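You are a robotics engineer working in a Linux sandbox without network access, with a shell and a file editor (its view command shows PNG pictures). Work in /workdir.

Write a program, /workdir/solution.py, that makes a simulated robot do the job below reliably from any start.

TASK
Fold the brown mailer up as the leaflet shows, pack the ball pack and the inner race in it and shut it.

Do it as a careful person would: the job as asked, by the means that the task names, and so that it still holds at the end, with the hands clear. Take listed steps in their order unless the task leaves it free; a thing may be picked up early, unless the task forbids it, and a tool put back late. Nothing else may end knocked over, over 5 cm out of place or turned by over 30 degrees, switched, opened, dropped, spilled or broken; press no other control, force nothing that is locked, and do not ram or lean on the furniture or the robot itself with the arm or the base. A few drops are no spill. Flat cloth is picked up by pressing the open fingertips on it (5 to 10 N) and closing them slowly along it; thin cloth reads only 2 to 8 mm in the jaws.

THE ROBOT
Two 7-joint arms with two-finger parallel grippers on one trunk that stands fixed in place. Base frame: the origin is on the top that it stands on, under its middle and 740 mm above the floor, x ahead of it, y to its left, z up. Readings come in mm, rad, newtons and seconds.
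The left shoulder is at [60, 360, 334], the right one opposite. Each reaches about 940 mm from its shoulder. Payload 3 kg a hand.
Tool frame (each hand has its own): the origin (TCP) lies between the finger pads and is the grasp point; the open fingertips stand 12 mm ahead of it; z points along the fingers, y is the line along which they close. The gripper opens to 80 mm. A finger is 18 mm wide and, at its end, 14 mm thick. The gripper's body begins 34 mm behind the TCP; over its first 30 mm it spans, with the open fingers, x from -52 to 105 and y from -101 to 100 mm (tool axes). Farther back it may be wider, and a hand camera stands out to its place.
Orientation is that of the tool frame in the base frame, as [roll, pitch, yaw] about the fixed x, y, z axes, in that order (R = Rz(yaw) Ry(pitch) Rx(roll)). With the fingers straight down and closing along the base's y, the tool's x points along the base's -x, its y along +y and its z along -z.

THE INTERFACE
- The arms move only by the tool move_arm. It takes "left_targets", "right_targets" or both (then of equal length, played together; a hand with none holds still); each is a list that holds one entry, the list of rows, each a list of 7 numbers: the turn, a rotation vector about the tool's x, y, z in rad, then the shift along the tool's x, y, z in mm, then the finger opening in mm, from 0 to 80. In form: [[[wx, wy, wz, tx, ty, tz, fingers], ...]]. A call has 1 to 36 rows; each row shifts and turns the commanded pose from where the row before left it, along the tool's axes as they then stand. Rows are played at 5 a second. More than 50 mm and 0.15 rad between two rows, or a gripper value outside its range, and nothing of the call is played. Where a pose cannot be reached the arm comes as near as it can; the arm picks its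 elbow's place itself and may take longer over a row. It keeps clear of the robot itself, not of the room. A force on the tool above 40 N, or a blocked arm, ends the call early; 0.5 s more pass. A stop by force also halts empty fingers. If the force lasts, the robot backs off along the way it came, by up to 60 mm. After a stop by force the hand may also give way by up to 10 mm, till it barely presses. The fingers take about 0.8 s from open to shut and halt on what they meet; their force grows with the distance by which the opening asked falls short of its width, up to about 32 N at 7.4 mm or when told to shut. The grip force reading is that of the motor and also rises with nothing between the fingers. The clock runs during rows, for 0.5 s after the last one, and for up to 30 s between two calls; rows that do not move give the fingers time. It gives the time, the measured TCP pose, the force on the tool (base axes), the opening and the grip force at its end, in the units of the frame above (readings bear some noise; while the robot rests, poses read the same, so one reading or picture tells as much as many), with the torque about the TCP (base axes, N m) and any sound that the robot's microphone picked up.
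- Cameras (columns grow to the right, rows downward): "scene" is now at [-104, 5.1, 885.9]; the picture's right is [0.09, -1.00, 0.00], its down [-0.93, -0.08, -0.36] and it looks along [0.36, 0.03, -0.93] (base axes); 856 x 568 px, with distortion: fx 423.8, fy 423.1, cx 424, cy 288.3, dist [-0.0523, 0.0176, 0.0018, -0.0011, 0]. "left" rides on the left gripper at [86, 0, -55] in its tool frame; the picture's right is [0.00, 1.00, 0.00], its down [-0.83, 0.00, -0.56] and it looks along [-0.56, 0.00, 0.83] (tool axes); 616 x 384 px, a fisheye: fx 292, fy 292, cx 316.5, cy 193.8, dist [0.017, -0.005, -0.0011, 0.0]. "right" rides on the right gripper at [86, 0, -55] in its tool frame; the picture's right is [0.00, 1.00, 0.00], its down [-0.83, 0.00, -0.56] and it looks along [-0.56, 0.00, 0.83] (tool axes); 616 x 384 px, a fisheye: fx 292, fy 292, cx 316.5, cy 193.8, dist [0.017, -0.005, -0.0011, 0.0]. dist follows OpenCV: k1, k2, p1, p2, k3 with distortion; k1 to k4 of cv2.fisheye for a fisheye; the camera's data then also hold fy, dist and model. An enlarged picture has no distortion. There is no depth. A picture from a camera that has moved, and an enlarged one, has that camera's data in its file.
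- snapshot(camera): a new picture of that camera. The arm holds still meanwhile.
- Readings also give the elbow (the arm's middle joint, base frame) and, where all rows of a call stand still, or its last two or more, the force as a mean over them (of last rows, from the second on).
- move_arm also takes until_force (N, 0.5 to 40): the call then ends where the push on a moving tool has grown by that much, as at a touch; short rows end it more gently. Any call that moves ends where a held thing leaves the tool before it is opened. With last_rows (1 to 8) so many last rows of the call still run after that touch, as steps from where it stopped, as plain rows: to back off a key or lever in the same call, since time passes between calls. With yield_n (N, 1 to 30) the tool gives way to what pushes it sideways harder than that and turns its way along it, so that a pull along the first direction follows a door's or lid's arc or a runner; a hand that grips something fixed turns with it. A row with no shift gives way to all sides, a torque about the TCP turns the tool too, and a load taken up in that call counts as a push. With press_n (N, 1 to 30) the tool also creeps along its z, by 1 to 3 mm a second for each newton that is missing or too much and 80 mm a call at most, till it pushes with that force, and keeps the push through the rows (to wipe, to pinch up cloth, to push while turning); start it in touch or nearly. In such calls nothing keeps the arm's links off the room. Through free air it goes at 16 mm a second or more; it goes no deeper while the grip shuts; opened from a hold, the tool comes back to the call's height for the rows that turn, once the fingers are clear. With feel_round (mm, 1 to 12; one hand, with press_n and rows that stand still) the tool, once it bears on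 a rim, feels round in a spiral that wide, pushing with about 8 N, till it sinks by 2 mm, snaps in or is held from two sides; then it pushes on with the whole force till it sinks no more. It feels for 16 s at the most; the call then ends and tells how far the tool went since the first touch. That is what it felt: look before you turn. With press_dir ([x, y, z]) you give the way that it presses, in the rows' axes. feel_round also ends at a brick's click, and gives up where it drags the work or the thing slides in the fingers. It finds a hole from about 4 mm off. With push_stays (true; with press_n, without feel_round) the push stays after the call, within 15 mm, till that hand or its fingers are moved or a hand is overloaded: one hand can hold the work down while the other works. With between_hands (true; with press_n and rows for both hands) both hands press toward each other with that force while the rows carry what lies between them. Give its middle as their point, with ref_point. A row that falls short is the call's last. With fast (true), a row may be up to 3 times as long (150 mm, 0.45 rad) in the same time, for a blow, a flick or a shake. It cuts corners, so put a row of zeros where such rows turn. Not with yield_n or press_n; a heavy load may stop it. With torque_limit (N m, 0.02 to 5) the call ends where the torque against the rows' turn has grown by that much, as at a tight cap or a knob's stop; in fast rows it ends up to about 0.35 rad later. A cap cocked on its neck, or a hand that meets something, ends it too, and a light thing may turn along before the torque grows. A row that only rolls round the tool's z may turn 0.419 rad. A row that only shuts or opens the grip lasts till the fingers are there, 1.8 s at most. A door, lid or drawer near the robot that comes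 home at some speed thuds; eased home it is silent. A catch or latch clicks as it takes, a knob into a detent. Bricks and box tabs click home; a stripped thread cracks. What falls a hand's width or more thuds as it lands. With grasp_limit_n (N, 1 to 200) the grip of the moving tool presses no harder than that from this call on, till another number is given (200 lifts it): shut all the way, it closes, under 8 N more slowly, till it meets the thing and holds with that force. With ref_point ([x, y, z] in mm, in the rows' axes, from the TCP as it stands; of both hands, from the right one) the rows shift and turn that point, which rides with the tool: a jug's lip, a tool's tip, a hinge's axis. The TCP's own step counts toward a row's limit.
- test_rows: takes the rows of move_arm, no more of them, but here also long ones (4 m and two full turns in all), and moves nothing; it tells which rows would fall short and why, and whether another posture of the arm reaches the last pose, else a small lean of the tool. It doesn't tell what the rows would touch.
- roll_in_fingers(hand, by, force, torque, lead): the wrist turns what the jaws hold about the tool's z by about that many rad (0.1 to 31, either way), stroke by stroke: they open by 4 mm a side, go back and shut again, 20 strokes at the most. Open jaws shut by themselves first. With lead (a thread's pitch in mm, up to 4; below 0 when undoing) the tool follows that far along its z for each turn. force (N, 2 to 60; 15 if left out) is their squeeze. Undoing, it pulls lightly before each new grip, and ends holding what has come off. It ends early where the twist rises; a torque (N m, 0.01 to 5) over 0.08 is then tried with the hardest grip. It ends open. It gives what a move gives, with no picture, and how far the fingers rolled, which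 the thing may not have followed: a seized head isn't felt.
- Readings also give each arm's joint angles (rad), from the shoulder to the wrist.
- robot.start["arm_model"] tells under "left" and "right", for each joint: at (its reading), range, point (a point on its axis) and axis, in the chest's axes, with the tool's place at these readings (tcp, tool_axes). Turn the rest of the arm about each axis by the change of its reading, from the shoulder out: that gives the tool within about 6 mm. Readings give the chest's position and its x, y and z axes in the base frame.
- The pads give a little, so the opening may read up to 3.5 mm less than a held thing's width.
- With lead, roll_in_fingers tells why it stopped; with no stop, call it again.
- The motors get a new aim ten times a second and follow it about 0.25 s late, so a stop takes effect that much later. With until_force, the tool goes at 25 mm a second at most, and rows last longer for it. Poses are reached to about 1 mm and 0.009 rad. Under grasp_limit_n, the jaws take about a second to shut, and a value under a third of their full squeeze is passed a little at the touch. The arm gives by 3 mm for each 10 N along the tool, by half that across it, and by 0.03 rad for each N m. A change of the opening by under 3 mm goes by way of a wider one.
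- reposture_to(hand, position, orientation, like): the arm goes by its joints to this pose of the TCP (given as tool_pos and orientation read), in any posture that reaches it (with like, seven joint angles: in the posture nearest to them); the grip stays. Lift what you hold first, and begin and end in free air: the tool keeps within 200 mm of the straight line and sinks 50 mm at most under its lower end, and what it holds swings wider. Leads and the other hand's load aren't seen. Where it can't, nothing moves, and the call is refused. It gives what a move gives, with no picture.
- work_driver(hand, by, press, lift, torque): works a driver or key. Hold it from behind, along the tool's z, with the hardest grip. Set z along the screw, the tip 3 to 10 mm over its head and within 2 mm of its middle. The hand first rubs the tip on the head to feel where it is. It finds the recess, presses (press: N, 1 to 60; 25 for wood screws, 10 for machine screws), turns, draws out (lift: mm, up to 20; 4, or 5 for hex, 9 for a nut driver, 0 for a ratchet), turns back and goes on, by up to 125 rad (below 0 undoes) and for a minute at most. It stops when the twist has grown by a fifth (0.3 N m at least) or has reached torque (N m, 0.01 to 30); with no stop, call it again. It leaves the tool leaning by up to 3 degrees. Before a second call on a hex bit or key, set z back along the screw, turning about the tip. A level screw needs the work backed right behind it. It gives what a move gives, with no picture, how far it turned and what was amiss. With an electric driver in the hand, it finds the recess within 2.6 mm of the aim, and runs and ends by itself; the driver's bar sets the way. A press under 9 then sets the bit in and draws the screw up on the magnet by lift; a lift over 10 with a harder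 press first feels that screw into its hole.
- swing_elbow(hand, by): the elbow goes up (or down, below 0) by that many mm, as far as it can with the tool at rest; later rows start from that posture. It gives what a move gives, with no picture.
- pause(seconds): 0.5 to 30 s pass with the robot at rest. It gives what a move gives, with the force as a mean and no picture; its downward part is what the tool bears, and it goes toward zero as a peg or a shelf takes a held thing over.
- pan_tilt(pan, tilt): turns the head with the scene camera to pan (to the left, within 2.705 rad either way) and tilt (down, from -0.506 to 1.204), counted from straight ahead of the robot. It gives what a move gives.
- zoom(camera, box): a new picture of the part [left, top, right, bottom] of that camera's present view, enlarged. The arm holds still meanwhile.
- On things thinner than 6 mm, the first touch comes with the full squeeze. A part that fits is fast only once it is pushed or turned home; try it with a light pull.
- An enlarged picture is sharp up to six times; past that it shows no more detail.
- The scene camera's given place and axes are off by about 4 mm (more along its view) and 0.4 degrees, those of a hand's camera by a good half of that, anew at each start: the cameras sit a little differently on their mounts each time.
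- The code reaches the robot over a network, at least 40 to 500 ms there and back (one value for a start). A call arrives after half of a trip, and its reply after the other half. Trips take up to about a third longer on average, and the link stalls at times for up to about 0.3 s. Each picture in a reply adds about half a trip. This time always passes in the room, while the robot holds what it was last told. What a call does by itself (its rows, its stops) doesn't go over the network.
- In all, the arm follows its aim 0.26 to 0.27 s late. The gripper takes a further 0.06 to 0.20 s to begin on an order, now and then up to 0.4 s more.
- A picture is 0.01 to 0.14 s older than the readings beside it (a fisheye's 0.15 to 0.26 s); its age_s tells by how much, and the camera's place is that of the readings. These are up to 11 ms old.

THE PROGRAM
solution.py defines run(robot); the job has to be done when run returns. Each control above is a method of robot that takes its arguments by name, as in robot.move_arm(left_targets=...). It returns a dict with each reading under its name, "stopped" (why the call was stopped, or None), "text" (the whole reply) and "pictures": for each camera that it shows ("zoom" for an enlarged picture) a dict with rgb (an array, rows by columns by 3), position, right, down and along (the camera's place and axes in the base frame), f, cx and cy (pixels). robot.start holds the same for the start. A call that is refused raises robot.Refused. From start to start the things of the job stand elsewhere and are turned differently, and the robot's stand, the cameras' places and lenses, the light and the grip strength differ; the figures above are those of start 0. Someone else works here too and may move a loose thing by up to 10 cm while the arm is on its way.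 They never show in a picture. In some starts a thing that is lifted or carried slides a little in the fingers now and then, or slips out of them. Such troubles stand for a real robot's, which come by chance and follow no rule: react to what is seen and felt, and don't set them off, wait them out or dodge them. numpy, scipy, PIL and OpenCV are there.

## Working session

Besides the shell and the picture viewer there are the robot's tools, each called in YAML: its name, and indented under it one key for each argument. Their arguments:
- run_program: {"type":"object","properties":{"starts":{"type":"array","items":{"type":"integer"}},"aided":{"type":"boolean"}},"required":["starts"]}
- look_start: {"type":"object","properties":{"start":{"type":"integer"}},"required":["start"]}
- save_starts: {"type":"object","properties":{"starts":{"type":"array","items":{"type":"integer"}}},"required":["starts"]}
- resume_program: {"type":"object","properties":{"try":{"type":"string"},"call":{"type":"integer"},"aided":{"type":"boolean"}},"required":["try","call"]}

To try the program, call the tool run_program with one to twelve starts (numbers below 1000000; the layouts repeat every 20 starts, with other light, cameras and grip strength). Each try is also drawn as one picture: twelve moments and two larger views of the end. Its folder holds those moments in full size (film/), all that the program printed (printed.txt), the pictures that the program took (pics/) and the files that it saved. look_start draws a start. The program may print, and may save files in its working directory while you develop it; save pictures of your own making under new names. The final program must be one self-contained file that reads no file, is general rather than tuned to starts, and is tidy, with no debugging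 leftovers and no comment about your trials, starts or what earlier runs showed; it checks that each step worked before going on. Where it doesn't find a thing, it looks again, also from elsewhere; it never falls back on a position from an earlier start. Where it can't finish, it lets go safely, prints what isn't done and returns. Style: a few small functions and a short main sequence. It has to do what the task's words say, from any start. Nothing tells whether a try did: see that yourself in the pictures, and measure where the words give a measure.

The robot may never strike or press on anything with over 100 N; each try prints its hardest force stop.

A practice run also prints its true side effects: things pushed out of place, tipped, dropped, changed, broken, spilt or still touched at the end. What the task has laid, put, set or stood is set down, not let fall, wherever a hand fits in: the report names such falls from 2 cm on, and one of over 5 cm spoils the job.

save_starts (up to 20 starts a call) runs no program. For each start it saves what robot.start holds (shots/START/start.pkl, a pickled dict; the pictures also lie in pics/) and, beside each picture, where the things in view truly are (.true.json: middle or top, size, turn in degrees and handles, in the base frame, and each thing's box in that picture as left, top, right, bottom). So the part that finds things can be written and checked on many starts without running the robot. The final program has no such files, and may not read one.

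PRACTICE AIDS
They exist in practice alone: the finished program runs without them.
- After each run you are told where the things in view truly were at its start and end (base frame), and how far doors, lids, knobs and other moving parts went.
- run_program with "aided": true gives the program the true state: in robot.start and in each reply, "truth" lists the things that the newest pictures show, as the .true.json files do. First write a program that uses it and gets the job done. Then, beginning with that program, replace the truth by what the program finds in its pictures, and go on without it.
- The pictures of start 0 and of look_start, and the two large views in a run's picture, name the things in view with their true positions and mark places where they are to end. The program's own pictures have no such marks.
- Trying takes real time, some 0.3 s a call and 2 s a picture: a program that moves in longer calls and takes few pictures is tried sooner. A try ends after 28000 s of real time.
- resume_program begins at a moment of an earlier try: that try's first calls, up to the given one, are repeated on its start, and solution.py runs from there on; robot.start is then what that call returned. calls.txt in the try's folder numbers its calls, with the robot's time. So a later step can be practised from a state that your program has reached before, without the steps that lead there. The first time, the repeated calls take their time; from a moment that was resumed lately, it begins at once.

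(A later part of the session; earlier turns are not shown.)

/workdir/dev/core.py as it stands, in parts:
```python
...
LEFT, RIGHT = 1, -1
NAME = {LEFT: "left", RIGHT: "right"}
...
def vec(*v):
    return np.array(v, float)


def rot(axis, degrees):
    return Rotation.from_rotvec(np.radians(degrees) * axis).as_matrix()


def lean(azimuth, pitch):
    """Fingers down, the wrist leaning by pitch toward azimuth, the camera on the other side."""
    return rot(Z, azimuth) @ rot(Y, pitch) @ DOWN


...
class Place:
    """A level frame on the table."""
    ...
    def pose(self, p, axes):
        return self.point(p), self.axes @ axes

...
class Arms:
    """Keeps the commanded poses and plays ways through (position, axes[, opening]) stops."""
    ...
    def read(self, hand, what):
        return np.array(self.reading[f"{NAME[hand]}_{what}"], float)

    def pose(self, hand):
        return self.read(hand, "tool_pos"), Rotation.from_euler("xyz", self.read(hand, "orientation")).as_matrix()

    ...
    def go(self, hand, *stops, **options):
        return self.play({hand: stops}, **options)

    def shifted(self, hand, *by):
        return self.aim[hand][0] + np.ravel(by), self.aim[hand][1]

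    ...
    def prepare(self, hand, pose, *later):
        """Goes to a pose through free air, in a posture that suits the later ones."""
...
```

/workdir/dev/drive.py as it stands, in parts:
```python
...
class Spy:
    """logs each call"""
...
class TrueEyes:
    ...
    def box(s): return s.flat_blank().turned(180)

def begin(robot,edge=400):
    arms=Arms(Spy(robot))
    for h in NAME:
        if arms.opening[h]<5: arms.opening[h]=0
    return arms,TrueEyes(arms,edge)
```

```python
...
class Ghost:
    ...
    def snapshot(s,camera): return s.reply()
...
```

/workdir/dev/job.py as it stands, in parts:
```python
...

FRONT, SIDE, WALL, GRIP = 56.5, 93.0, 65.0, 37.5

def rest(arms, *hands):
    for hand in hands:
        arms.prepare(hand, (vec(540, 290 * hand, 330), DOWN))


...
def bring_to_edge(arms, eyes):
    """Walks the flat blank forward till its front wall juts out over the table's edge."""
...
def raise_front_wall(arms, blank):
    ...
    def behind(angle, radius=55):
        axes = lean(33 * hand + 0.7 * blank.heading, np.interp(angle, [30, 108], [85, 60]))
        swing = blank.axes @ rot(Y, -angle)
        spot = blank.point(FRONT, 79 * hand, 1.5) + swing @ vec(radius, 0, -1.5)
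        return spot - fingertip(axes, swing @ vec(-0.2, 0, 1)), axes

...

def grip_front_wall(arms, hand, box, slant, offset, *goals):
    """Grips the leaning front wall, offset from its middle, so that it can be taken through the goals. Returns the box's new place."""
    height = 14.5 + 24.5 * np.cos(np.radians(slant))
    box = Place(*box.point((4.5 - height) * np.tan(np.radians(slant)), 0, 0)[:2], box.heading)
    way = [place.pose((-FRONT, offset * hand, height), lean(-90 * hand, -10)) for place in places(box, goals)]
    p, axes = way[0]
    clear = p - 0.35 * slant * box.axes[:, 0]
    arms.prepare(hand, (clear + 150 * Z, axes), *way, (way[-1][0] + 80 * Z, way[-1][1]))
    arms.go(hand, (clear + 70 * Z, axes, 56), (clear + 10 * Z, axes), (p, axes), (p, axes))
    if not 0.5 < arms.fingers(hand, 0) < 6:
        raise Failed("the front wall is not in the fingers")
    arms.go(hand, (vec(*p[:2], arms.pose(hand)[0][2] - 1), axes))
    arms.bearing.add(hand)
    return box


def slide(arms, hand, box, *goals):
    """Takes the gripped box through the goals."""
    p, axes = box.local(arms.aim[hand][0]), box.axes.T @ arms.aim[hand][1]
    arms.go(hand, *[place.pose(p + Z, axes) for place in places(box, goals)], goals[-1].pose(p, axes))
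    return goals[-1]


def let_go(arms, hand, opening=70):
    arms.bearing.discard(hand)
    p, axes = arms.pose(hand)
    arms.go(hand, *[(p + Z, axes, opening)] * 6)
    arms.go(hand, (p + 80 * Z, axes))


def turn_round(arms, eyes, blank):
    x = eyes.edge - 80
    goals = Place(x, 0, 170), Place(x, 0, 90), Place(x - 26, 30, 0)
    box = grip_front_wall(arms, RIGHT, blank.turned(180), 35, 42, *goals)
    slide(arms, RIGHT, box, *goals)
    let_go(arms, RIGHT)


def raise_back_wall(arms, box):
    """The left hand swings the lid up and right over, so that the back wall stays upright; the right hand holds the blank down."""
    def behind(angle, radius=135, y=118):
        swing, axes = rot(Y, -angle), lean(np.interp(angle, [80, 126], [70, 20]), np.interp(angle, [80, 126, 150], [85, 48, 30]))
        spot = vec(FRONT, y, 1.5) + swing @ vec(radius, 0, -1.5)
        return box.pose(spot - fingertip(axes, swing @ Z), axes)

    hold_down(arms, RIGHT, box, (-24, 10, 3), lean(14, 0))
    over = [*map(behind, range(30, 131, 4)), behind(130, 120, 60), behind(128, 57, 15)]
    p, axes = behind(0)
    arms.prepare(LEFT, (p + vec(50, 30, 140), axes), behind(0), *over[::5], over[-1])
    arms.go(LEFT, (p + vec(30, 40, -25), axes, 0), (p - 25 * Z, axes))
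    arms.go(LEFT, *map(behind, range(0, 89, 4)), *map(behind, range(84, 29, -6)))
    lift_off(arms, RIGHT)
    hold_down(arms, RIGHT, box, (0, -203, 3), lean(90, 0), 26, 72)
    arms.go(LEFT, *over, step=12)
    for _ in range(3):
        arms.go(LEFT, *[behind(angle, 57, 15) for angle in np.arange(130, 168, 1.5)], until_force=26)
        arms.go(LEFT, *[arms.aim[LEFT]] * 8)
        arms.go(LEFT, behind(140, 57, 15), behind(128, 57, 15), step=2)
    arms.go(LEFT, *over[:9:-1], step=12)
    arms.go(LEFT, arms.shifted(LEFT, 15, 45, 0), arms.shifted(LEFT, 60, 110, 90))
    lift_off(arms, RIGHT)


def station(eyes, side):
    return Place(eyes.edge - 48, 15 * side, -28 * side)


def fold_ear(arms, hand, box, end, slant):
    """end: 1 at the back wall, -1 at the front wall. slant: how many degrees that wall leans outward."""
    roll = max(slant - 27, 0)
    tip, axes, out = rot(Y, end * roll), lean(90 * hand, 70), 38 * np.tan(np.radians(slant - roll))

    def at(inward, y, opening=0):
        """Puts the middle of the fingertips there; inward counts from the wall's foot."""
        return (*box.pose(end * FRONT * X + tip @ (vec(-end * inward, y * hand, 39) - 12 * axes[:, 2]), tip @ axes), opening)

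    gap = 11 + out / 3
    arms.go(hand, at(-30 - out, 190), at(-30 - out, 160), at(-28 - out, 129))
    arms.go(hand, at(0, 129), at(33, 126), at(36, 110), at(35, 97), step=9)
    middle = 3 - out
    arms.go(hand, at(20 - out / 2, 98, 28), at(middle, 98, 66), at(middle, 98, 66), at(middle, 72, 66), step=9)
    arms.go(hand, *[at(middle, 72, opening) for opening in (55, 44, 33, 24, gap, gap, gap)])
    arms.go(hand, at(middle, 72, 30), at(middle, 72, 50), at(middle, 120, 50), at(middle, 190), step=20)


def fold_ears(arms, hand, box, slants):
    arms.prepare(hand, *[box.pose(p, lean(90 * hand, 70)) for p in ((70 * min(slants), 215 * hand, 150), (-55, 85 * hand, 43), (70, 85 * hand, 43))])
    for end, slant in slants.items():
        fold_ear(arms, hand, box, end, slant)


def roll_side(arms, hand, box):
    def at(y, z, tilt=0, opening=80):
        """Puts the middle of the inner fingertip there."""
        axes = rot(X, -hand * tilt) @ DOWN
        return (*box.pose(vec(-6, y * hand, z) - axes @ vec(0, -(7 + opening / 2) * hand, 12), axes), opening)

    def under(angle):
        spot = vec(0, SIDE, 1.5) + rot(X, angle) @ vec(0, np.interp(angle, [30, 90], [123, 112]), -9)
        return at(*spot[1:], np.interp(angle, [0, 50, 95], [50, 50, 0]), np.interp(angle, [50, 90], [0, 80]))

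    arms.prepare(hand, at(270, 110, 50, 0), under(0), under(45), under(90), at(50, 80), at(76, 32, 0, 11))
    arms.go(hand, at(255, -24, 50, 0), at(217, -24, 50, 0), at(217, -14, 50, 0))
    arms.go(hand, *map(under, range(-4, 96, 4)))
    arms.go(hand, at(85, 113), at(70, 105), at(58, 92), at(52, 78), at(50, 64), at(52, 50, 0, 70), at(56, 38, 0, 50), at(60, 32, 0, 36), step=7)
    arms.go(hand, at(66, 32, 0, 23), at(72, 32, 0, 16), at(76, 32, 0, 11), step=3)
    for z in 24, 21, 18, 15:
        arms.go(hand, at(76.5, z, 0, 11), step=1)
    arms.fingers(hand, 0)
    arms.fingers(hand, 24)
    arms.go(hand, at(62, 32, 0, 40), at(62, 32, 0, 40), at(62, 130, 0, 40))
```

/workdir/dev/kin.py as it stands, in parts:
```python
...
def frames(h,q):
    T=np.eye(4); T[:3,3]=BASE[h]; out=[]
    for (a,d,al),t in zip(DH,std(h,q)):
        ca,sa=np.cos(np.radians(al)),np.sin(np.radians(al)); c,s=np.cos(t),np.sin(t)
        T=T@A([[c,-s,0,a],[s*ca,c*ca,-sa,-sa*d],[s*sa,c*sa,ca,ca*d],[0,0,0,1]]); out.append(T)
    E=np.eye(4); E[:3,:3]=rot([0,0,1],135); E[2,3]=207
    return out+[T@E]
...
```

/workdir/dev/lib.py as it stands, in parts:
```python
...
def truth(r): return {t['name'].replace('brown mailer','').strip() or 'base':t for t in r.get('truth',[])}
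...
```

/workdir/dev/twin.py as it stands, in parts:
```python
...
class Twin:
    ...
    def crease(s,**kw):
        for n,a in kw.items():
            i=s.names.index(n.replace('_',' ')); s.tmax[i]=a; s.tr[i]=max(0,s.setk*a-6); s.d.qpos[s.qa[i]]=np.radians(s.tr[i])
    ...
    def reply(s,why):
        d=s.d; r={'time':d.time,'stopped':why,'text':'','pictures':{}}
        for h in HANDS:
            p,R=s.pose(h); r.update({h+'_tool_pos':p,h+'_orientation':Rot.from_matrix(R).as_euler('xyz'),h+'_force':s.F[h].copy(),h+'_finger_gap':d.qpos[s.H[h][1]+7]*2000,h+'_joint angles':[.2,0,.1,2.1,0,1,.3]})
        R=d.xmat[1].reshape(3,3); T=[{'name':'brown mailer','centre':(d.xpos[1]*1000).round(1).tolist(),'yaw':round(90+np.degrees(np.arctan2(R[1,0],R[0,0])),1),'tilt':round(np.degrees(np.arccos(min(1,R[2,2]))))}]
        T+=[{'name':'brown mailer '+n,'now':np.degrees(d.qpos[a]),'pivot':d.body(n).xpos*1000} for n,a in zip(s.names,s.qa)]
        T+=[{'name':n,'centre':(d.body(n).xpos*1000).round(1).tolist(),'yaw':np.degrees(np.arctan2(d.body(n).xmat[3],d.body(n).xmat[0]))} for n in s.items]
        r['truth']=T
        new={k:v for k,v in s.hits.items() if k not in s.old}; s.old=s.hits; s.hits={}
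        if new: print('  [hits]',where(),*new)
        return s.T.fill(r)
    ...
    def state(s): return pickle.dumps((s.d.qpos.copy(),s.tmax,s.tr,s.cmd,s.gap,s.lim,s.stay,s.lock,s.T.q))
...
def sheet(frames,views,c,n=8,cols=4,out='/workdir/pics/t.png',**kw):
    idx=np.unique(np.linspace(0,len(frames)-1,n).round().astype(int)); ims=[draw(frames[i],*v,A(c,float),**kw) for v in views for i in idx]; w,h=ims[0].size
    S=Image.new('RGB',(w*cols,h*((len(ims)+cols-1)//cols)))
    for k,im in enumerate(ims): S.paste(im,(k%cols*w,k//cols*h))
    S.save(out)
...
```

```bash
cd /workdir/dev; python3 - <<'EOF'
s=open('job.py').read()
s=s.replace("arms.shifted(LEFT, 15, 45, 0), arms.shifted(LEFT, 60, 110, 90))","arms.shifted(LEFT, 30, 15, 0), arms.shifted(LEFT, 60, 15, 110))")
s=s.replace("Place(x - 26, 30, 0)","Place(x - 26, 40, 6)")
open('job.py','w').write(s)
s=open('twin.py').read()
s=s.replace("h+'_force':s.F[h].copy(),","h+'_force':s.F[h].copy(),h+'_wrist_torque':np.zeros(3),")
open('twin.py','w').write(s)
EOF
cat > t6.py <<'EOF'
from drive import *
import twin,time
if os.path.exists('log.txt'): os.remove('log.txt')
T=twin.Twin(303,40,276,400); T.crease(front_wall=103); T.film=True
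arms=Arms(Spy(T)); eyes=TrueEyes(arms)
try:
    rest(arms,LEFT,RIGHT); raise_back_wall(arms,eyes.box())
except Failed as e: print('FAILED',e)
twin.sheet(T.frames[100:330],[(100,15)],[330,30,90],n=12,sc=0.7)
open('/tmp/s6.pkl','wb').write(T.state())
EOF
time python3 t6.py; cut -c1-200 log.txt
```

```text
  [hits] raise_back:134 ('table', 'Hleft body')
  [arm] raise_back:137/hold_down:44 {'r stops': 14} {'r': [0.7, -0.3, -0.0, 2.9, -0.0, 0.5, -1.0]}
  [hits] raise_back:140 ('lid/0', 'Hleft camera')
  [hits] raise_back:143 ('tuck/0', 'Hleft camera')
  [arm] raise_back:145/lift_off:52 {'r stops': 13} {'r': [0.7, -0.2, -0.0, 2.9, -0.0, 0.4, -1.0]}
1 0 repo rest:8 l p[540.0,289.9,330.0] F[0,0,0] g80.0 [0.1,-0.2,-0.0,2.3,-0.0,1.0,0.1]  | F54 @303,40,2 y276 t0
2 1 repo rest:8 r p[540.0,-290.0,330.0] F[0,0,0] g80.0 [0.1,-0.2,-0.0,2.3,-0.0,1.0,0.1]  | F54 @303,40,2 y276 t0
3 1 snap    | F54 @303,40,2 y276 t0
4 1 repo hold_down:44 r p[278.0,47.4,144.5] F[0,0,0] g80.0 [0.7,0.1,0.3,2.5,-0.1,0.5,0.8]  | F54 @303,40,2 y276 t0
5 2 move hold_down:45 r p[278.1,47.4,19.5] F[0,0,0] g60.0   | F54 @303,40,2 y276 t0
6 4 move hold_down:46 r p[278.1,47.4,15.1] F[0,0,0] g60.0  changed by as much as was asked | F54 @303,40,2 y276 t0
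7 6 move hold_down:47 r p[278.1,47.4,15.0] F[0,0,19] g60.0   | F54 @303,40,2 y276 t0
8 7 repo raise_back_w:133 l p[534.0,219.1,133.1] F[0,0,0] g80.0 [-0.1,0.6,-0.0,2.1,1.2,1.7,0.4]  | F54 @303,40,2 y276 t0
9 9 move raise_back_w:134 l p[486.4,192.0,-32.0] F[12,8,-1] g0.0  r p[278.1,47.4,15.0] F[0,0,19] g60.0   | F54 @303,40,2 y276 t0
10 16 move raise_back_w:135 l p[479.3,184.2,60.7] F[0,0,0] g-0.0  r p[278.1,47.4,15.0] F[0,0,19] g60.0   | F54 B40 @303,40,2 y276 t0
11 17 move lift_off:52 r p[278.1,47.4,124.2] F[0,0,0] g60.0   | F54 B39 @303,40,2 y276 t0
12 17 repo hold_down:44 r p[324.2,-161.9,144.5] F[0,0,0] g60.0 [0.7,-0.3,-0.0,2.9,-0.0,0.5,-1.0]  | F54 B39 @303,40,2 y276 t0
13 19 move hold_down:45 r p[324.2,-161.9,19.5] F[0,0,0] g72.0   | F54 B39 @303,40,2 y276 t0
14 21 move hold_down:46 r p[324.2,-161.9,15.0] F[0,0,0] g72.0  changed by as much as was asked | F54 B39 @303,40,2 y276 t0
15 24 move hold_down:47 r p[324.2,-162.0,14.9] F[0,-1,27] g72.0   | F54 B39 @303,40,2 y276 t0
16 31 move raise_back_w:138 l p[325.4,62.6,67.2] F[1,0,2] g-0.0  r p[324.2,-162.0,14.9] F[0,-1,27] g72.0   | F54 B126 @299,40,2 y277 t0
17 32 move raise_back_w:138 l p[338.9,51.1,53.7] F[2,0,2] g-0.0  r p[324.2,-162.0,14.9] F[0,-1,27] g72.0   | F54 B125 @299,40,2 y277 t0
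18 37 move raise_back_w:140 l p[313.3,49.0,44.3] F[0,0,0] g0.0  r p[323.8,-161.9,15.1] F[0,0,1] g72.0  changed by as much as was asked | F54 B89 @189,-6,2 y305 t0
19 39 move raise_back_w:141 l p[313.3,49.0,44.3] F[0,0,0] g0.0  r p[323.8,-161.9,15.1] F[0,0,1] g72.0   | F54 B89 @189,-6,2 y305 t0
20 42 move raise_back_w:142 l p[338.4,51.0,53.1] F[0,0,0] g0.0  r p[323.8,-161.9,15.0] F[0,0,0] g72.0   | F54 B73 @189,-6,2 y305 t0
21 48 move raise_back_w:140 l p[304.2,49.8,29.1] F[0,0,0] g-0.0  r p[323.8,-161.9,15.0] F[0,0,0] g72.0   | F54 B93 @188,-6,2 y305 t0
22 50 move raise_back_w:141 l p[304.2,49.8,29.1] F[0,0,0] g-0.0  r p[323.8,-161.9,15.0] F[0,0,0] g72.0   | F54 B92 @188,-6,2 y305 t0
23 55 move raise_back_w:142 l p[338.4,51.0,53.1] F[0,0,0] g0.0  r p[323.8,-161.9,15.0] F[0,0,0] g72.0   | F54 B73 @188,-6,2 y305 t0
24 61 move raise_back_w:140 l p[304.2,49.8,29.1] F[0,0,0] g0.0  r p[323.8,-161.9,15.0] F[0,0,0] g72.0   | F54 B92 @188,-6,2 y305 t0
25 63 move raise_back_w:141 l p[304.2,49.8,29.1] F[0,0,0] g-0.0  r p[323.8,-161.9,15.0] F[0,0,0] g72.0   | F54 B92 @188,-6,2 y305 t0
26 68 move raise_back_w:142 l p[338.4,51.0,53.1] F[0,0,0] g0.0  r p[323.8,-161.9,15.0] F[0,0,0] g72.0   | F54 B73 @187,-7,2 y306 t0
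27 74 move raise_back_w:143 l p[409.6,176.8,121.2] F[0,0,0] g-0.0  r p[323.8,-161.9,15.0] F[0,0,0] g72.0   | F54 B73 @187,-7,2 y306 t0
28 75 move raise_back_w:144 l p[469.6,191.7,231.2] F[0,0,0] g0.0  r p[323.8,-161.9,15.0] F[0,0,0] g72.0   | F54 B73 @187,-7,2 y306 t0
29 76 move lift_off:52 r p[323.8,-161.9,129.9] F[0,0,0] g72.0   | F54 B73 @187,-7,2 y306 t0
real	2m41.326s
user	2m36.524s
sys	0m0.284s
```

View /workdir/pics/t.png

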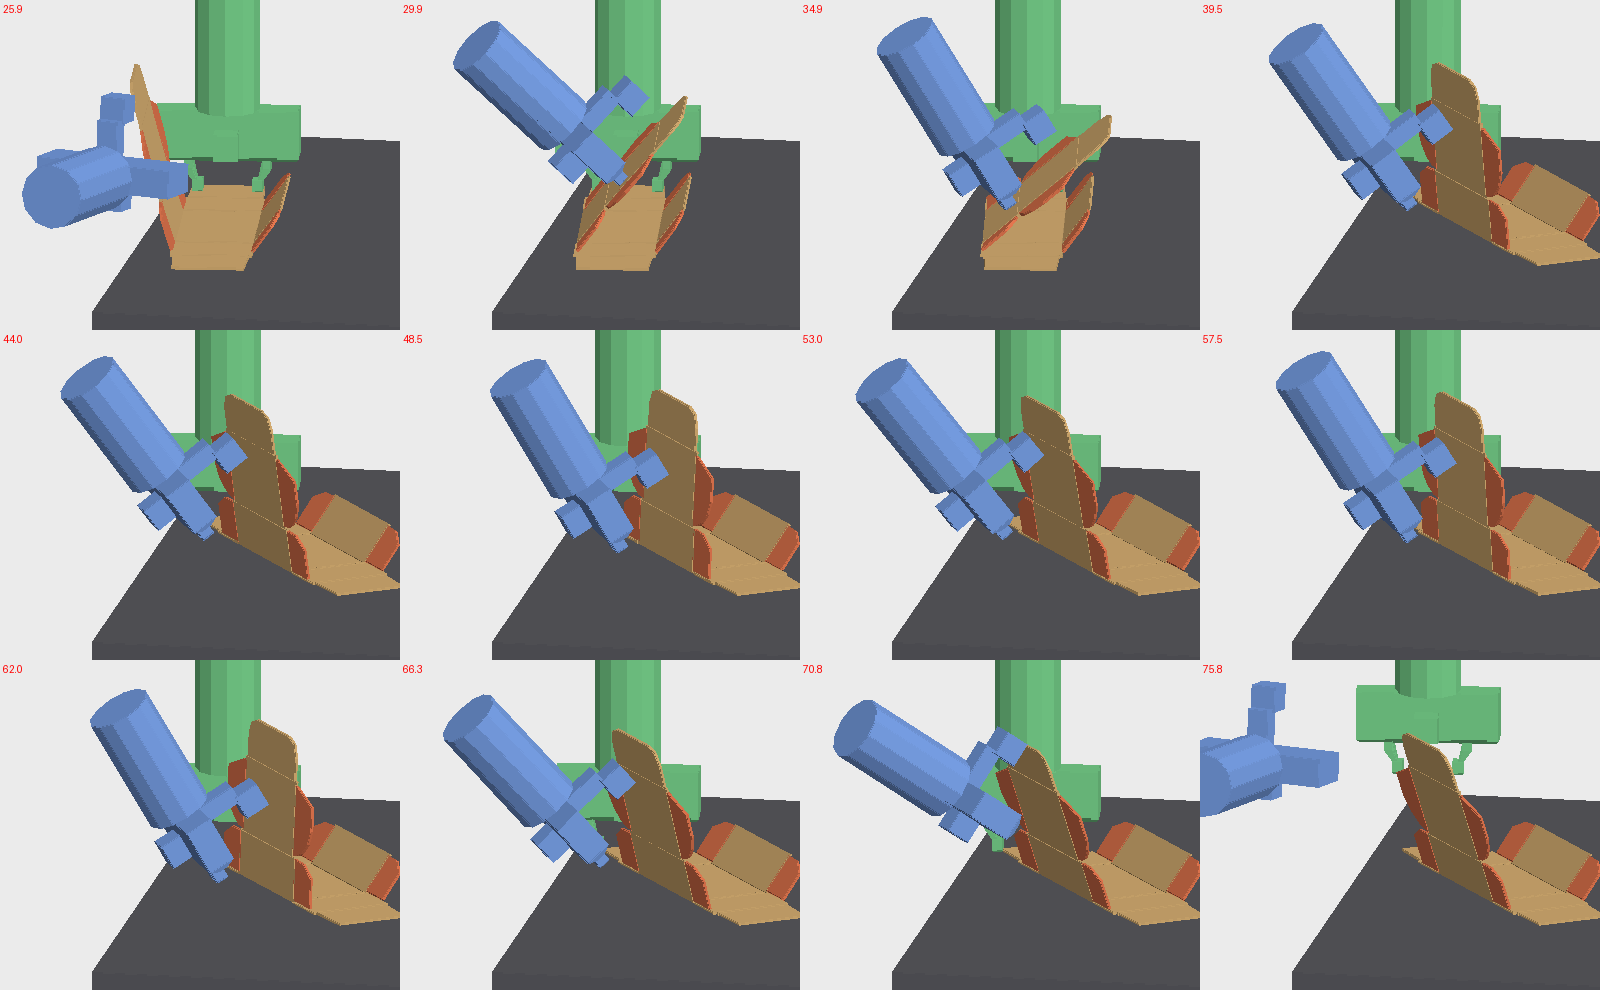

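```bash
cd /workdir/dev; python3 - <<'EOF'
s=open('job.py').read()
s=s.replace("Place(x - 26, 40, 6)","Place(x - 26, 50, 0)").replace("(0, -203, 3)","(0, -198, 3)")
s=s.replace("(p + vec(30, 40, -25), axes, 0), (p - 25 * Z, axes))","(p + vec(30, 40, -18), axes, 0), (p - 18 * Z, axes))")
s=s.replace("*[behind(angle, 57, 15) for angle in np.arange(130, 168, 1.5)], until_force=26)","*[behind(130 + 1.5 * k, 57 - k / 10, 15) for k in range(25)], until_force=FORCE)")
s=s.replace("FRONT, SIDE, WALL, GRIP = 56.5, 93.0, 65.0, 37.5","FRONT, SIDE = 56.5, 93.0\nFORCE = 26")
s=s.replace("    roll = max(slant - 27, 0)\n","    roll = slant - 17 if end > 0 else 0\n")
s=s.replace("at(-30 - out, 190), at(-30 - out, 160), at(-28 - out, 129))","at(-42 - out, 190), at(-42 - out, 160), at(-40 - out, 129))")
open('job.py','w').write(s)
open('stages.py','w').write('''from drive import *
def angle(arms,name,default=-1): return lib.truth(arms.robot.snapshot(camera='scene')).get(name,{}).get('now',default)
def walls(arms,eyes):
    rest(arms,LEFT,RIGHT)
    raise_front_wall(arms,eyes.flat_blank()); turn_round(arms,eyes,eyes.flat_blank())
    raise_back_wall(arms,eyes.box()); rest(arms,LEFT,RIGHT)
def side(arms,eyes,hand,slant,back):
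    here=station(eyes,hand)
    slide(arms,-hand,grip_front_wall(arms,-hand,eyes.box(),slant,66,here),here); eyes.box()
    fold_ears(arms,hand,here,{-1:0,1:back}); arms.go(hand,arms.shifted(hand,0,0,90))
    roll_side(arms,hand,here); arms.robot.snapshot(camera=NAME[hand]); rest(arms,hand)
    let_go(arms,-hand,40); rest(arms,-hand)
''')
EOF
cat > g5.py <<'EOF'
from stages import *
from ghost import Ghost
edge=400
class E:
    at=Place(edge-97,50,0)
    def box(): return E.at
    def flat_blank(): return Place(edge-70,10,3)
E.edge=edge
G=Ghost(); arms=Arms(G)
walls(arms,E); side(arms,E,RIGHT,35,5); E.at=station(E,RIGHT); side(arms,E,LEFT,0,2)
EOF
python3 g5.py
cat > t7.py <<'EOF'
from stages import *
import twin,time
if os.path.exists('log.txt'): os.remove('log.txt')
T=twin.Twin(303,50,270,400); T.crease(front_wall=103,back_wall=157); T.film=False
arms=Arms(Spy(T)); eyes=TrueEyes(arms)
try:
    rest(arms,LEFT,RIGHT); side(arms,eyes,RIGHT,35,5); side(arms,eyes,LEFT,0,2)
except Failed as e: print('FAILED',e)
open('/tmp/s7.pkl','wb').write(T.state())
EOF
time python3 t7.py; grep -v "^[0-9]* [0-9]* repo" log.txt | sed 's/ l p[^ ]* F[^ ]* g[^ ]*  r/ r/' | cut -c1-190
cat > ../solution.py <<'EOF'
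import sys; sys.path.insert(0,'/workdir/dev')
from stages import *
def run(robot):
    arms,eyes=begin(robot)
    job.FORCE={230:26,206:20,247:32}.get(round(lib.truth(robot.start)['base']['centre'][0]),26)
    try:
        rest(arms,LEFT,RIGHT); bring_to_edge(arms,eyes)
        walls(arms,eyes)
        b=angle(arms,'back wall')
        if b<65: return
        side(arms,eyes,RIGHT,35,90-b)
        if angle(arms,'right outer wall',90)>80: side(arms,eyes,LEFT,0,2)
    except Failed as e: print('FAILED',e)
    eyes.box()
EOF
```

```text
  [arm] raise_back:138/hold_down:45 {'r stops': 10} {'r': [0.7, -0.3, 0.0, 3.0, 0.0, 0.5, -0.9]}
  [arm] raise_back:146/lift_off:53 {'r stops': 10} {'r': [0.7, -0.2, 0.0, 3.0, 0.0, 0.4, -0.9]}
  [arm] grip_front:93 {'l stops': -10, 'l cell': -2, 'l leaflet': 14} {'l': [0.6, -0.7, 0.5, 3.1, 0.7, 0.6, -1.1]}
  [arm] roll_side:187 {'r cell': 13} {'r': [-0.4, 0.4, 0.4, 2.3, 0.7, 1.1, -1.0]}
  [arm] roll_side:188 {'r cell': -8} {'r': [-0.4, 0.7, 0.4, 2.3, 0.7, 0.8, -1.1]}
  [arm] roll_side:190 {'r arm': 7, 'l arm': 8} {'l': [0.8, 0.5, 0.4, 2.3, 2.2, -0.3, -2.2], 'r': [0.3, 0.3, 0.3, 2.6, -0.5, 0.2, 0.5]}
  [arm] roll_side:196 {'r arm': 5, 'l arm': 5} {'l': [0.8, 0.5, 0.4, 2.3, 2.2, -0.3, -2.2], 'r': [0.0, -0.0, 0.7, 2.7, 0.0, 0.5, 0.2]}
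  [arm] rest:9 {'astray': 72} {}
  [arm] grip_front:93 {'l stops': -10, 'l cell': -2, 'l leaflet': 14} {'l': [0.6, -0.7, 0.5, 3.1, 0.7, 0.6, -1.1]}
  [hits] grip_front:95 ('front wall/0', 'Hleft body')
  [hits] fold_ears:172 ('front wall/0', 'Hleft body')
  [hits] fold_ears:174/fold_ear:164 ('right back ear/0', 'Hright body')
  [hits] fold_ears:174/fold_ear:164 ('lid/0', 'Hleft body') ('right inner wall/0', 'Hright blackbox')
  [hits] fold_ears:174/fold_ear:167 ('right lid wing/0', 'Hright body')
  [arm] roll_side:187 {'r cell': 13} {'r': [-0.4, 0.4, 0.4, 2.3, 0.7, 1.1, -1.0]}
  [hits] roll_side:188 ('table', 'Hright camera')
  [arm] roll_side:188 {'r cell': -8} {'r': [-0.4, 0.7, 0.4, 2.3, 0.7, 0.8, -1.1]}
  [arm] roll_side:190 {'r arm': 8, 'l arm': 8} {'l': [0.8, 0.5, 0.4, 2.3, 2.2, -0.3, -2.2], 'r': [0.3, 0.3, 0.3, 2.6, -0.5, 0.2, 0.5]}
  [hits] roll_side:193 ('right wall top/0', 'Hright body')
  [click right]
  [arm] roll_side:196 {'r arm': 5, 'l arm': 5} {'l': [0.8, 0.5, 0.4, 2.3, 2.2, -0.3, -2.2], 'r': [0.0, -0.0, 0.7, 2.7, 0.0, 0.5, 0.2]}
  [hits] rest:9 ('front wall/0', 'Hleft body')
  [hits] rest:9 ('lid/0', 'Hleft body') ('tuck/0', 'Hleft body') ('transit', 'lid/0', 'Hleft body') ('transit', 'tuck/0', 'Hleft body') ('transit', 'tuck/0', 'Hleft stem1') ('lid/0', 'Hleft camera') ('tuck/0', 'Hleft camera') ('transit', 'lid/0', 'Hleft camera') ('transit', 'tuck/0', 'Hleft camera') ('transit', 'tuck/0', 'Hleft tip-1')
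  [arm] grip_front:93 {'r leaflet': -40, 'r cell': -109, 'r mast': -23, 'r stops': -11} {'r': [0.9, -1.3, 1.1, 3.1, 0.9, 1.3, 1.7]}
  [arm] grip_front:94 {'r leaflet': -88, 'r twist': -36} {'r': [0.3, -0.8, 1.9, 3.0, 1.5, 0.7, 1.5]}
  [click left]
  [hits] grip_front:95 ('Hleft body', 'Hright body') ('Hleft body', 'Hright blackbox') ('Hleft body', 'Hright link7') ('Hleft blackbox', 'Hright blackbox') ('Hleft camera', 'Hright camera') ('Hleft camera', 'Hright bracket') ('Hleft bracket', 'Hright body') ('Hleft bracket', 'Hright bracket') ('Hleft bracket', 'Hright link7') ('Hleft link7', 'Hright body') ('Hleft link7', 'Hright link7') ('Hleft body', 'Hright stem1') ('Hleft stem1', 'Hright body') ('Hleft tip1', 'Hright tip1') ('Hleft tip1', 'Hright stem1') ('Hleft stem1', 'Hright tip1') ('Hleft stem1', 'Hright stem1') ('Hleft stem-1', 'Hright body') ('Hleft tip-1', 'Hright tip1') ('Hleft tip-1', 'Hright tip-1') ('Hleft tip-1', 'Hright stem-1') ('Hleft stem-1', 'Hright stem-1')
FAILED the front wall is not in the fingers
3 1 snap    | F54 B85 @303,50,2 y270 t0
5 3 move grip_front_w:94 l p[225.4,116.0,34.6] F[0,0,0] g56.0   | F54 B85 @303,50,2 y270 t0
6 4 move grip_front_w:95 l p[225.4,116.1,35.3] F[0,0,2] g2.9   | F90 B84 @282,50,2 y270 t0
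7 5 move grip_front_w:97 l p[225.3,116.1,35.2] F[-1,0,3] g2.9   | F90 B85 @282,50,2 y270 t0
8 7 move slide:105 l p[271.0,16.8,35.2] F[-1,0,3] g2.9   | F90 B85 @352,-15,2 y298 t0
9 7 snap    | F90 B85 @352,-15,2 y298 t0
11 9 move fold_ear:163 r p[332.7,-184.2,43.1] F[0,0,0] g0.0   | F90 B85 @352,-15,2 y298 t0
12 12 move fold_ear:164 r p[384.0,-121.0,43.2] F[1,-1,0] g-0.0   | F90 B85 rfe85 @352,-15,2 y298 t0
13 14 move fold_ear:166 r p[344.1,-113.9,43.2] F[1,-1,0] g66.1   | F90 B85 rfe119 @352,-15,2 y298 t0
14 16 move fold_ear:167 r p[344.2,-113.9,43.1] F[1,-1,0] g11.4   | F90 B85 rfe156 @352,-15,2 y298 t0
15 19 move fold_ear:168 r p[399.3,-217.8,43.1] F[0,0,0] g-0.0   | F90 B85 rfe85 @352,-15,2 y298 t0
16 20 move fold_ear:163 r p[504.4,-92.8,52.9] F[0,0,0] g-0.0   | F90 B85 rfe85 @352,-15,2 y298 t0
17 24 move fold_ear:164 r p[415.2,-105.7,37.2] F[1,-2,13] g0.0   | F89 B84 rfe85 rbe85 @351,-16,2 y297 t0
18 26 move fold_ear:166 r p[440.6,-62.6,44.0] F[0,-1,0] g66.0   | F90 B80 rfe85 rbe116 @352,-14,2 y298 t0
19 28 move fold_ear:167 r p[440.6,-62.8,44.0] F[0,-2,0] g15.4   | F90 B89 rfe85 rbe148 @352,-14,2 y299 t0
20 30 move fold_ear:168 r p[495.9,-166.4,44.0] F[0,0,0] g-0.0   | F90 B85 rfe85 rbe82 @352,-15,2 y298 t0
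21 31 move  r p[495.9,-166.4,134.0] F[0,0,0] g-0.0   | F90 B85 rfe85 rbe82 @352,-15,2 y298 t0
23 33 move roll_side:188 r p[455.3,-221.9,-11.6] F[1,-2,0] g-0.0   | F90 B85 rfe85 rbe82 @352,-14,2 y298 t0
24 39 move roll_side:189 r p[415.2,-146.6,123.3] F[0,-1,1] g79.9   | F90 B84 rfe89 rbe89 ro88 rt4 ri4 @352,-15,4 y298 t1
25 43 move roll_side:190 r p[386.4,-92.4,44.7] F[-2,3,2] g36.4   | F90 B88 rfe89 rbe89 ro89 rt92 ri58 @352,-15,2 y298 t0
26 44 move roll_side:191 r p[388.3,-96.0,44.2] F[0,0,1] g11.8   | F90 B88 rfe89 rbe89 ro89 rt91 ri86 @352,-15,2 y298 t0
27 47 move roll_side:193 r p[388.4,-96.3,36.4] F[0,1,1] g11.5   | F90 B88 rfe89 rbe89 ro89 rt91 ri87 @352,-15,2 y298 t0
28 48 move roll_side:193 r p[388.4,-96.3,34.0] F[0,1,3] g11.5   | F90 B88 rfe89 rbe89 ro89 rt91 ri87 @352,-15,2 y298 t0
29 49 move roll_side:193 r p[388.4,-96.3,33.9] F[0,1,13] g11.5   | F90 B88 rfe89 rbe89 ro89 rt91 ri87 @352,-15,2 y298 t0
30 50 move roll_side:193 r p[388.4,-96.3,33.9] F[0,1,23] g11.5   | F90 B88 rfe89 rbe89 ro89 rt91 ri87 @352,-15,2 y298 t0
31 51 move roll_side:194 r p[388.6,-96.6,33.9] F[1,-1,23] g9.4   | F90 B88 rfe90 rbe90 ro90 rt90 ri90 @352,-15,2 y298 t0
32 53 move roll_side:195 r p[388.5,-96.4,33.9] F[0,0,23] g24.0   | F90 B88 rfe90 rbe90 ro90 rt90 ri90 @352,-15,2 y298 t0
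33 54 move roll_side:196 r p[388.5,-96.4,142.0] F[0,0,0] g40.0   | F90 B88 rfe89 rbe89 ro90 rt90 ri90 @352,-15,2 y298 t0
34 54 snap    | F90 B88 rfe89 rbe89 ro90 rt90 ri90 @352,-15,2 y298 t0
36 56 move let_go:112 l p[271.0,16.8,36.2] F[0,0,0] g40.0   | F88 B88 rfe89 rbe89 ro90 rt90 ri90 @354,-14,2 y298 t0
37 57 move let_go:113 l p[271.0,16.8,115.2] F[0,0,0] g40.0   | F88 B88 rfe89 rbe89 ro90 rt90 ri90 @354,-14,2 y298 t0
39 57 snap    | F84 B86 L-13 T7 rfe90 rbe89 ro89 rt79 ri93 lfe-6 lo-14 lt-4 li-4 lw3 @83,-235,154 y133 t95
41 59 move grip_front_w:94 r p[79.4,-148.1,39.0] F[0,0,0] g56.0   | F87 B87 L-32 rfe89 rbe89 ro89 rt90 ri90 lfe-4 lo-17 @-24858,-17258,-10855 y67 t153
42 0 move grip_front_w:95 r p[1.1,0.4,-12.5] F[-155,301,-109] g-2.8   | F-47 B-55 L-52 T20 rfe-87 rbe-34 ro62 rt181 ri28 rw-21 lfe-84 lbe-81 lo64 lt180 li28 lw4 @14,-1,158 y84 t28WARNING: Nan, Inf or huge value in QACC at DOF 0. The simulation is unstable. Time = 60.3530.


real	2m6.215s
user	2m2.029s
sys	0m0.314s
```

```bash
cd /workdir/dev; python3 - <<'EOF'
s=open('job.py').read()
a=s.index('def fold_ear('); b=s.index('def fold_ears')
s=s[:a]+'''def fold_ear(arms, hand, box, end):
    """end: 1 at the back wall, -1 at the front wall. Sweeps the ear round, then pinches it flat so that it stays in."""
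    def at(inward, y, opening=0, roll=0):
        """Puts the middle of the fingertips there; inward counts from the wall's foot. The roll keeps the camera off the wing."""
        axes = rot(Y, -roll) @ lean(90 * hand, 70)
        return (*box.pose(vec(end * (FRONT - inward), y * hand, 38) - 12 * axes[:, 2], axes), opening)

    roll, gap = (15, 13) if end > 0 else (0, 10.5)
    arms.go(hand, at(-45, 190), at(-45, 160), at(-43, 129))
    arms.go(hand, at(0, 129), at(33, 126), at(36, 110), at(35, 97), step=9)
    arms.go(hand, at(20, 98, 28, roll), at(3, 98, 66, roll), at(3, 98, 66, roll), at(3, 75, 66, roll), step=9)
    arms.go(hand, *[at(3, 75, opening, roll) for opening in (55, 44, 33, 24, gap, gap, gap)])
    arms.go(hand, at(3, 75, 30, roll), at(3, 75, 50, roll), at(3, 120, 50, roll), at(3, 190, 0, roll), step=20)


def fold_ears(arms, hand, box):
    arms.prepare(hand, *[box.pose(p, lean(90 * hand, 70)) for p in ((-70, 215 * hand, 150), (-55, 85 * hand, 43), (100, 140 * hand, 43))])
    for end in -1, 1:
        fold_ear(arms, hand, box, end)
    arms.go(hand, arms.shifted(hand, 0, 0, 90))


'''+s[s.index('def roll_side'):]
s=s.replace("arms.prepare(hand, at(270, 110, 50, 0), under(0),","arms.prepare(hand, at(270, 110, 50, 0), at(250, -20, 50, 0), under(0),").replace("at(255, -24, 50, 0), at(217, -24, 50, 0)","at(250, -20, 50, 0), at(217, -20, 50, 0)")
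s=s.replace("at(62, 130, 0, 40))","at(62, 130, 0, 40), at(130, 260, 0, 40))")
s=s.replace("arms.go(hand, (p + 80 * Z, axes))","arms.go(hand, (p + 80 * Z, axes), (vec(*p[:2], height), axes))").replace("def let_go(arms, hand, opening=70):","def let_go(arms, hand, opening=70, height=130):")
s=s.replace("def grip_front_wall(arms, hand, box, slant, offset, *goals):","def grip_front_wall(arms, hand, box, slant, offset, above, *goals):").replace("(clear + 150 * Z, axes), *way","(clear + above * Z, axes), *way").replace("35, 42, *goals","35, 42, 150, *goals")
s=s.replace("height = 14.5 + 24.5 *","height = 16 + 23 *")
open('job.py','w').write(s)
s=open('stages.py').read()
s=s[:s.index('def side')]+'''def side(arms,eyes,hand,slant):
    here=station(eyes,hand)
    slide(arms,-hand,grip_front_wall(arms,-hand,eyes.box(),slant,66,235,here),here); eyes.box()
    fold_ears(arms,hand,here)
    roll_side(arms,hand,here); arms.robot.snapshot(camera=NAME[hand]); rest(arms,hand)
    let_go(arms,-hand,40,275); rest(arms,-hand)
'''
open('stages.py','w').write(s)
EOF
sed -i 's/side(arms,E,RIGHT,35,5); E.at=station(E,RIGHT); side(arms,E,LEFT,0,2)/side(arms,E,LEFT,35); E.at=station(E,LEFT); side(arms,E,RIGHT,0)/' g5.py; python3 g5.py
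sed -i 's/side(arms,eyes,RIGHT,35,5); side(arms,eyes,LEFT,0,2)/side(arms,eyes,LEFT,35); side(arms,eyes,RIGHT,0)/' t7.py; python3 t7.py | grep -v '\[arm' | cut -c1-250; grep -E "snap|fold_ear:16[78]|FAIL" log.txt | sed 's/ p\[[^ ]* / /g' | cut -c1-190
```

```text
  [arm] raise_back:138/hold_down:45 {'r stops': 10} {'r': [0.7, -0.3, 0.0, 3.0, 0.0, 0.5, -0.9]}
  [arm] raise_back:146/lift_off:53 {'r stops': 10} {'r': [0.7, -0.2, 0.0, 3.0, 0.0, 0.4, -0.9]}
  [arm] grip_front:93 {'astray': 74} {}
  [arm] let_go:113 {'r cell': -17} {'r': [1.3, -0.5, -0.3, 2.7, -0.2, 0.7, 0.1]}
  [arm] let_go:113 {'l cell': -64} {'l': [1.8, -0.6, -0.8, 2.7, -0.6, 0.8, 0.4]}
  [arm] rest:9 {'l twist': -29, 'l elbow': -26} {'l': [1.8, 0.9, -1.9, 2.2, 0.8, 1.4, -0.5]}
  [hits] grip_front:95 ('front wall/0', 'Hright body')
  [hits] fold_ears:169 ('front wall/0', 'Hright body')
  [hits] fold_ears:171/fold_ear:162 ('left back ear/0', 'Hleft body')
  [hits] fold_ears:171/fold_ear:162 ('lid/0', 'Hright body')
  [hits] roll_side:186 ('table', 'Hleft camera')
  [hits] roll_side:191 ('left wall top/0', 'Hleft body')
  [click left]
  [hits] rest:9 ('front wall/0', 'Hright body')
  [hits] slide:105 ('front wall/0', 'Hleft body')
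  [hits] fold_ears:169 ('front wall/0', 'Hleft body')
  [hits] fold_ears:171/fold_ear:162 ('right back ear/0', 'Hright body')
  [hits] roll_side:186 ('table', 'Hright camera')
  [hits] roll_side:187 ('right inner wall/0', 'Hright body')
  [click right]
  [hits] roll_side:191 ('right wall top/0', 'Hright body')
  [hits] roll_side:194 ('front wall/0', 'Hleft body')
  [hits] rest:9 ('front wall/0', 'Hleft body')
  [hits] rest:9 ('tuck/0', 'Hleft blackbox') ('transit', 'tuck/0', 'Hleft blackbox') ('tuck/0', 'Hleft body')
3 1 snap    | F54 B85 @303,50,2 y270 t0
9 8 snap    | F90 B85 @352,15,2 y242 t0
34 55 snap    | F90 B88 lfe90 lbe89 lo90 lt90 li90 @352,14,2 y242 t0
39 59 snap    | F88 B88 lfe89 lbe89 lo90 lt90 li90 @354,14,2 y242 t0
45 67 snap    | F88 B88 lfe90 lbe89 lo90 lt90 li90 @352,-15,3 y298 t2
70 114 snap    | F88 B88 rfe89 rbe89 ro90 rt90 ri90 lfe89 lbe89 lo90 lt90 li90 @350,-12,3 y298 t2
```

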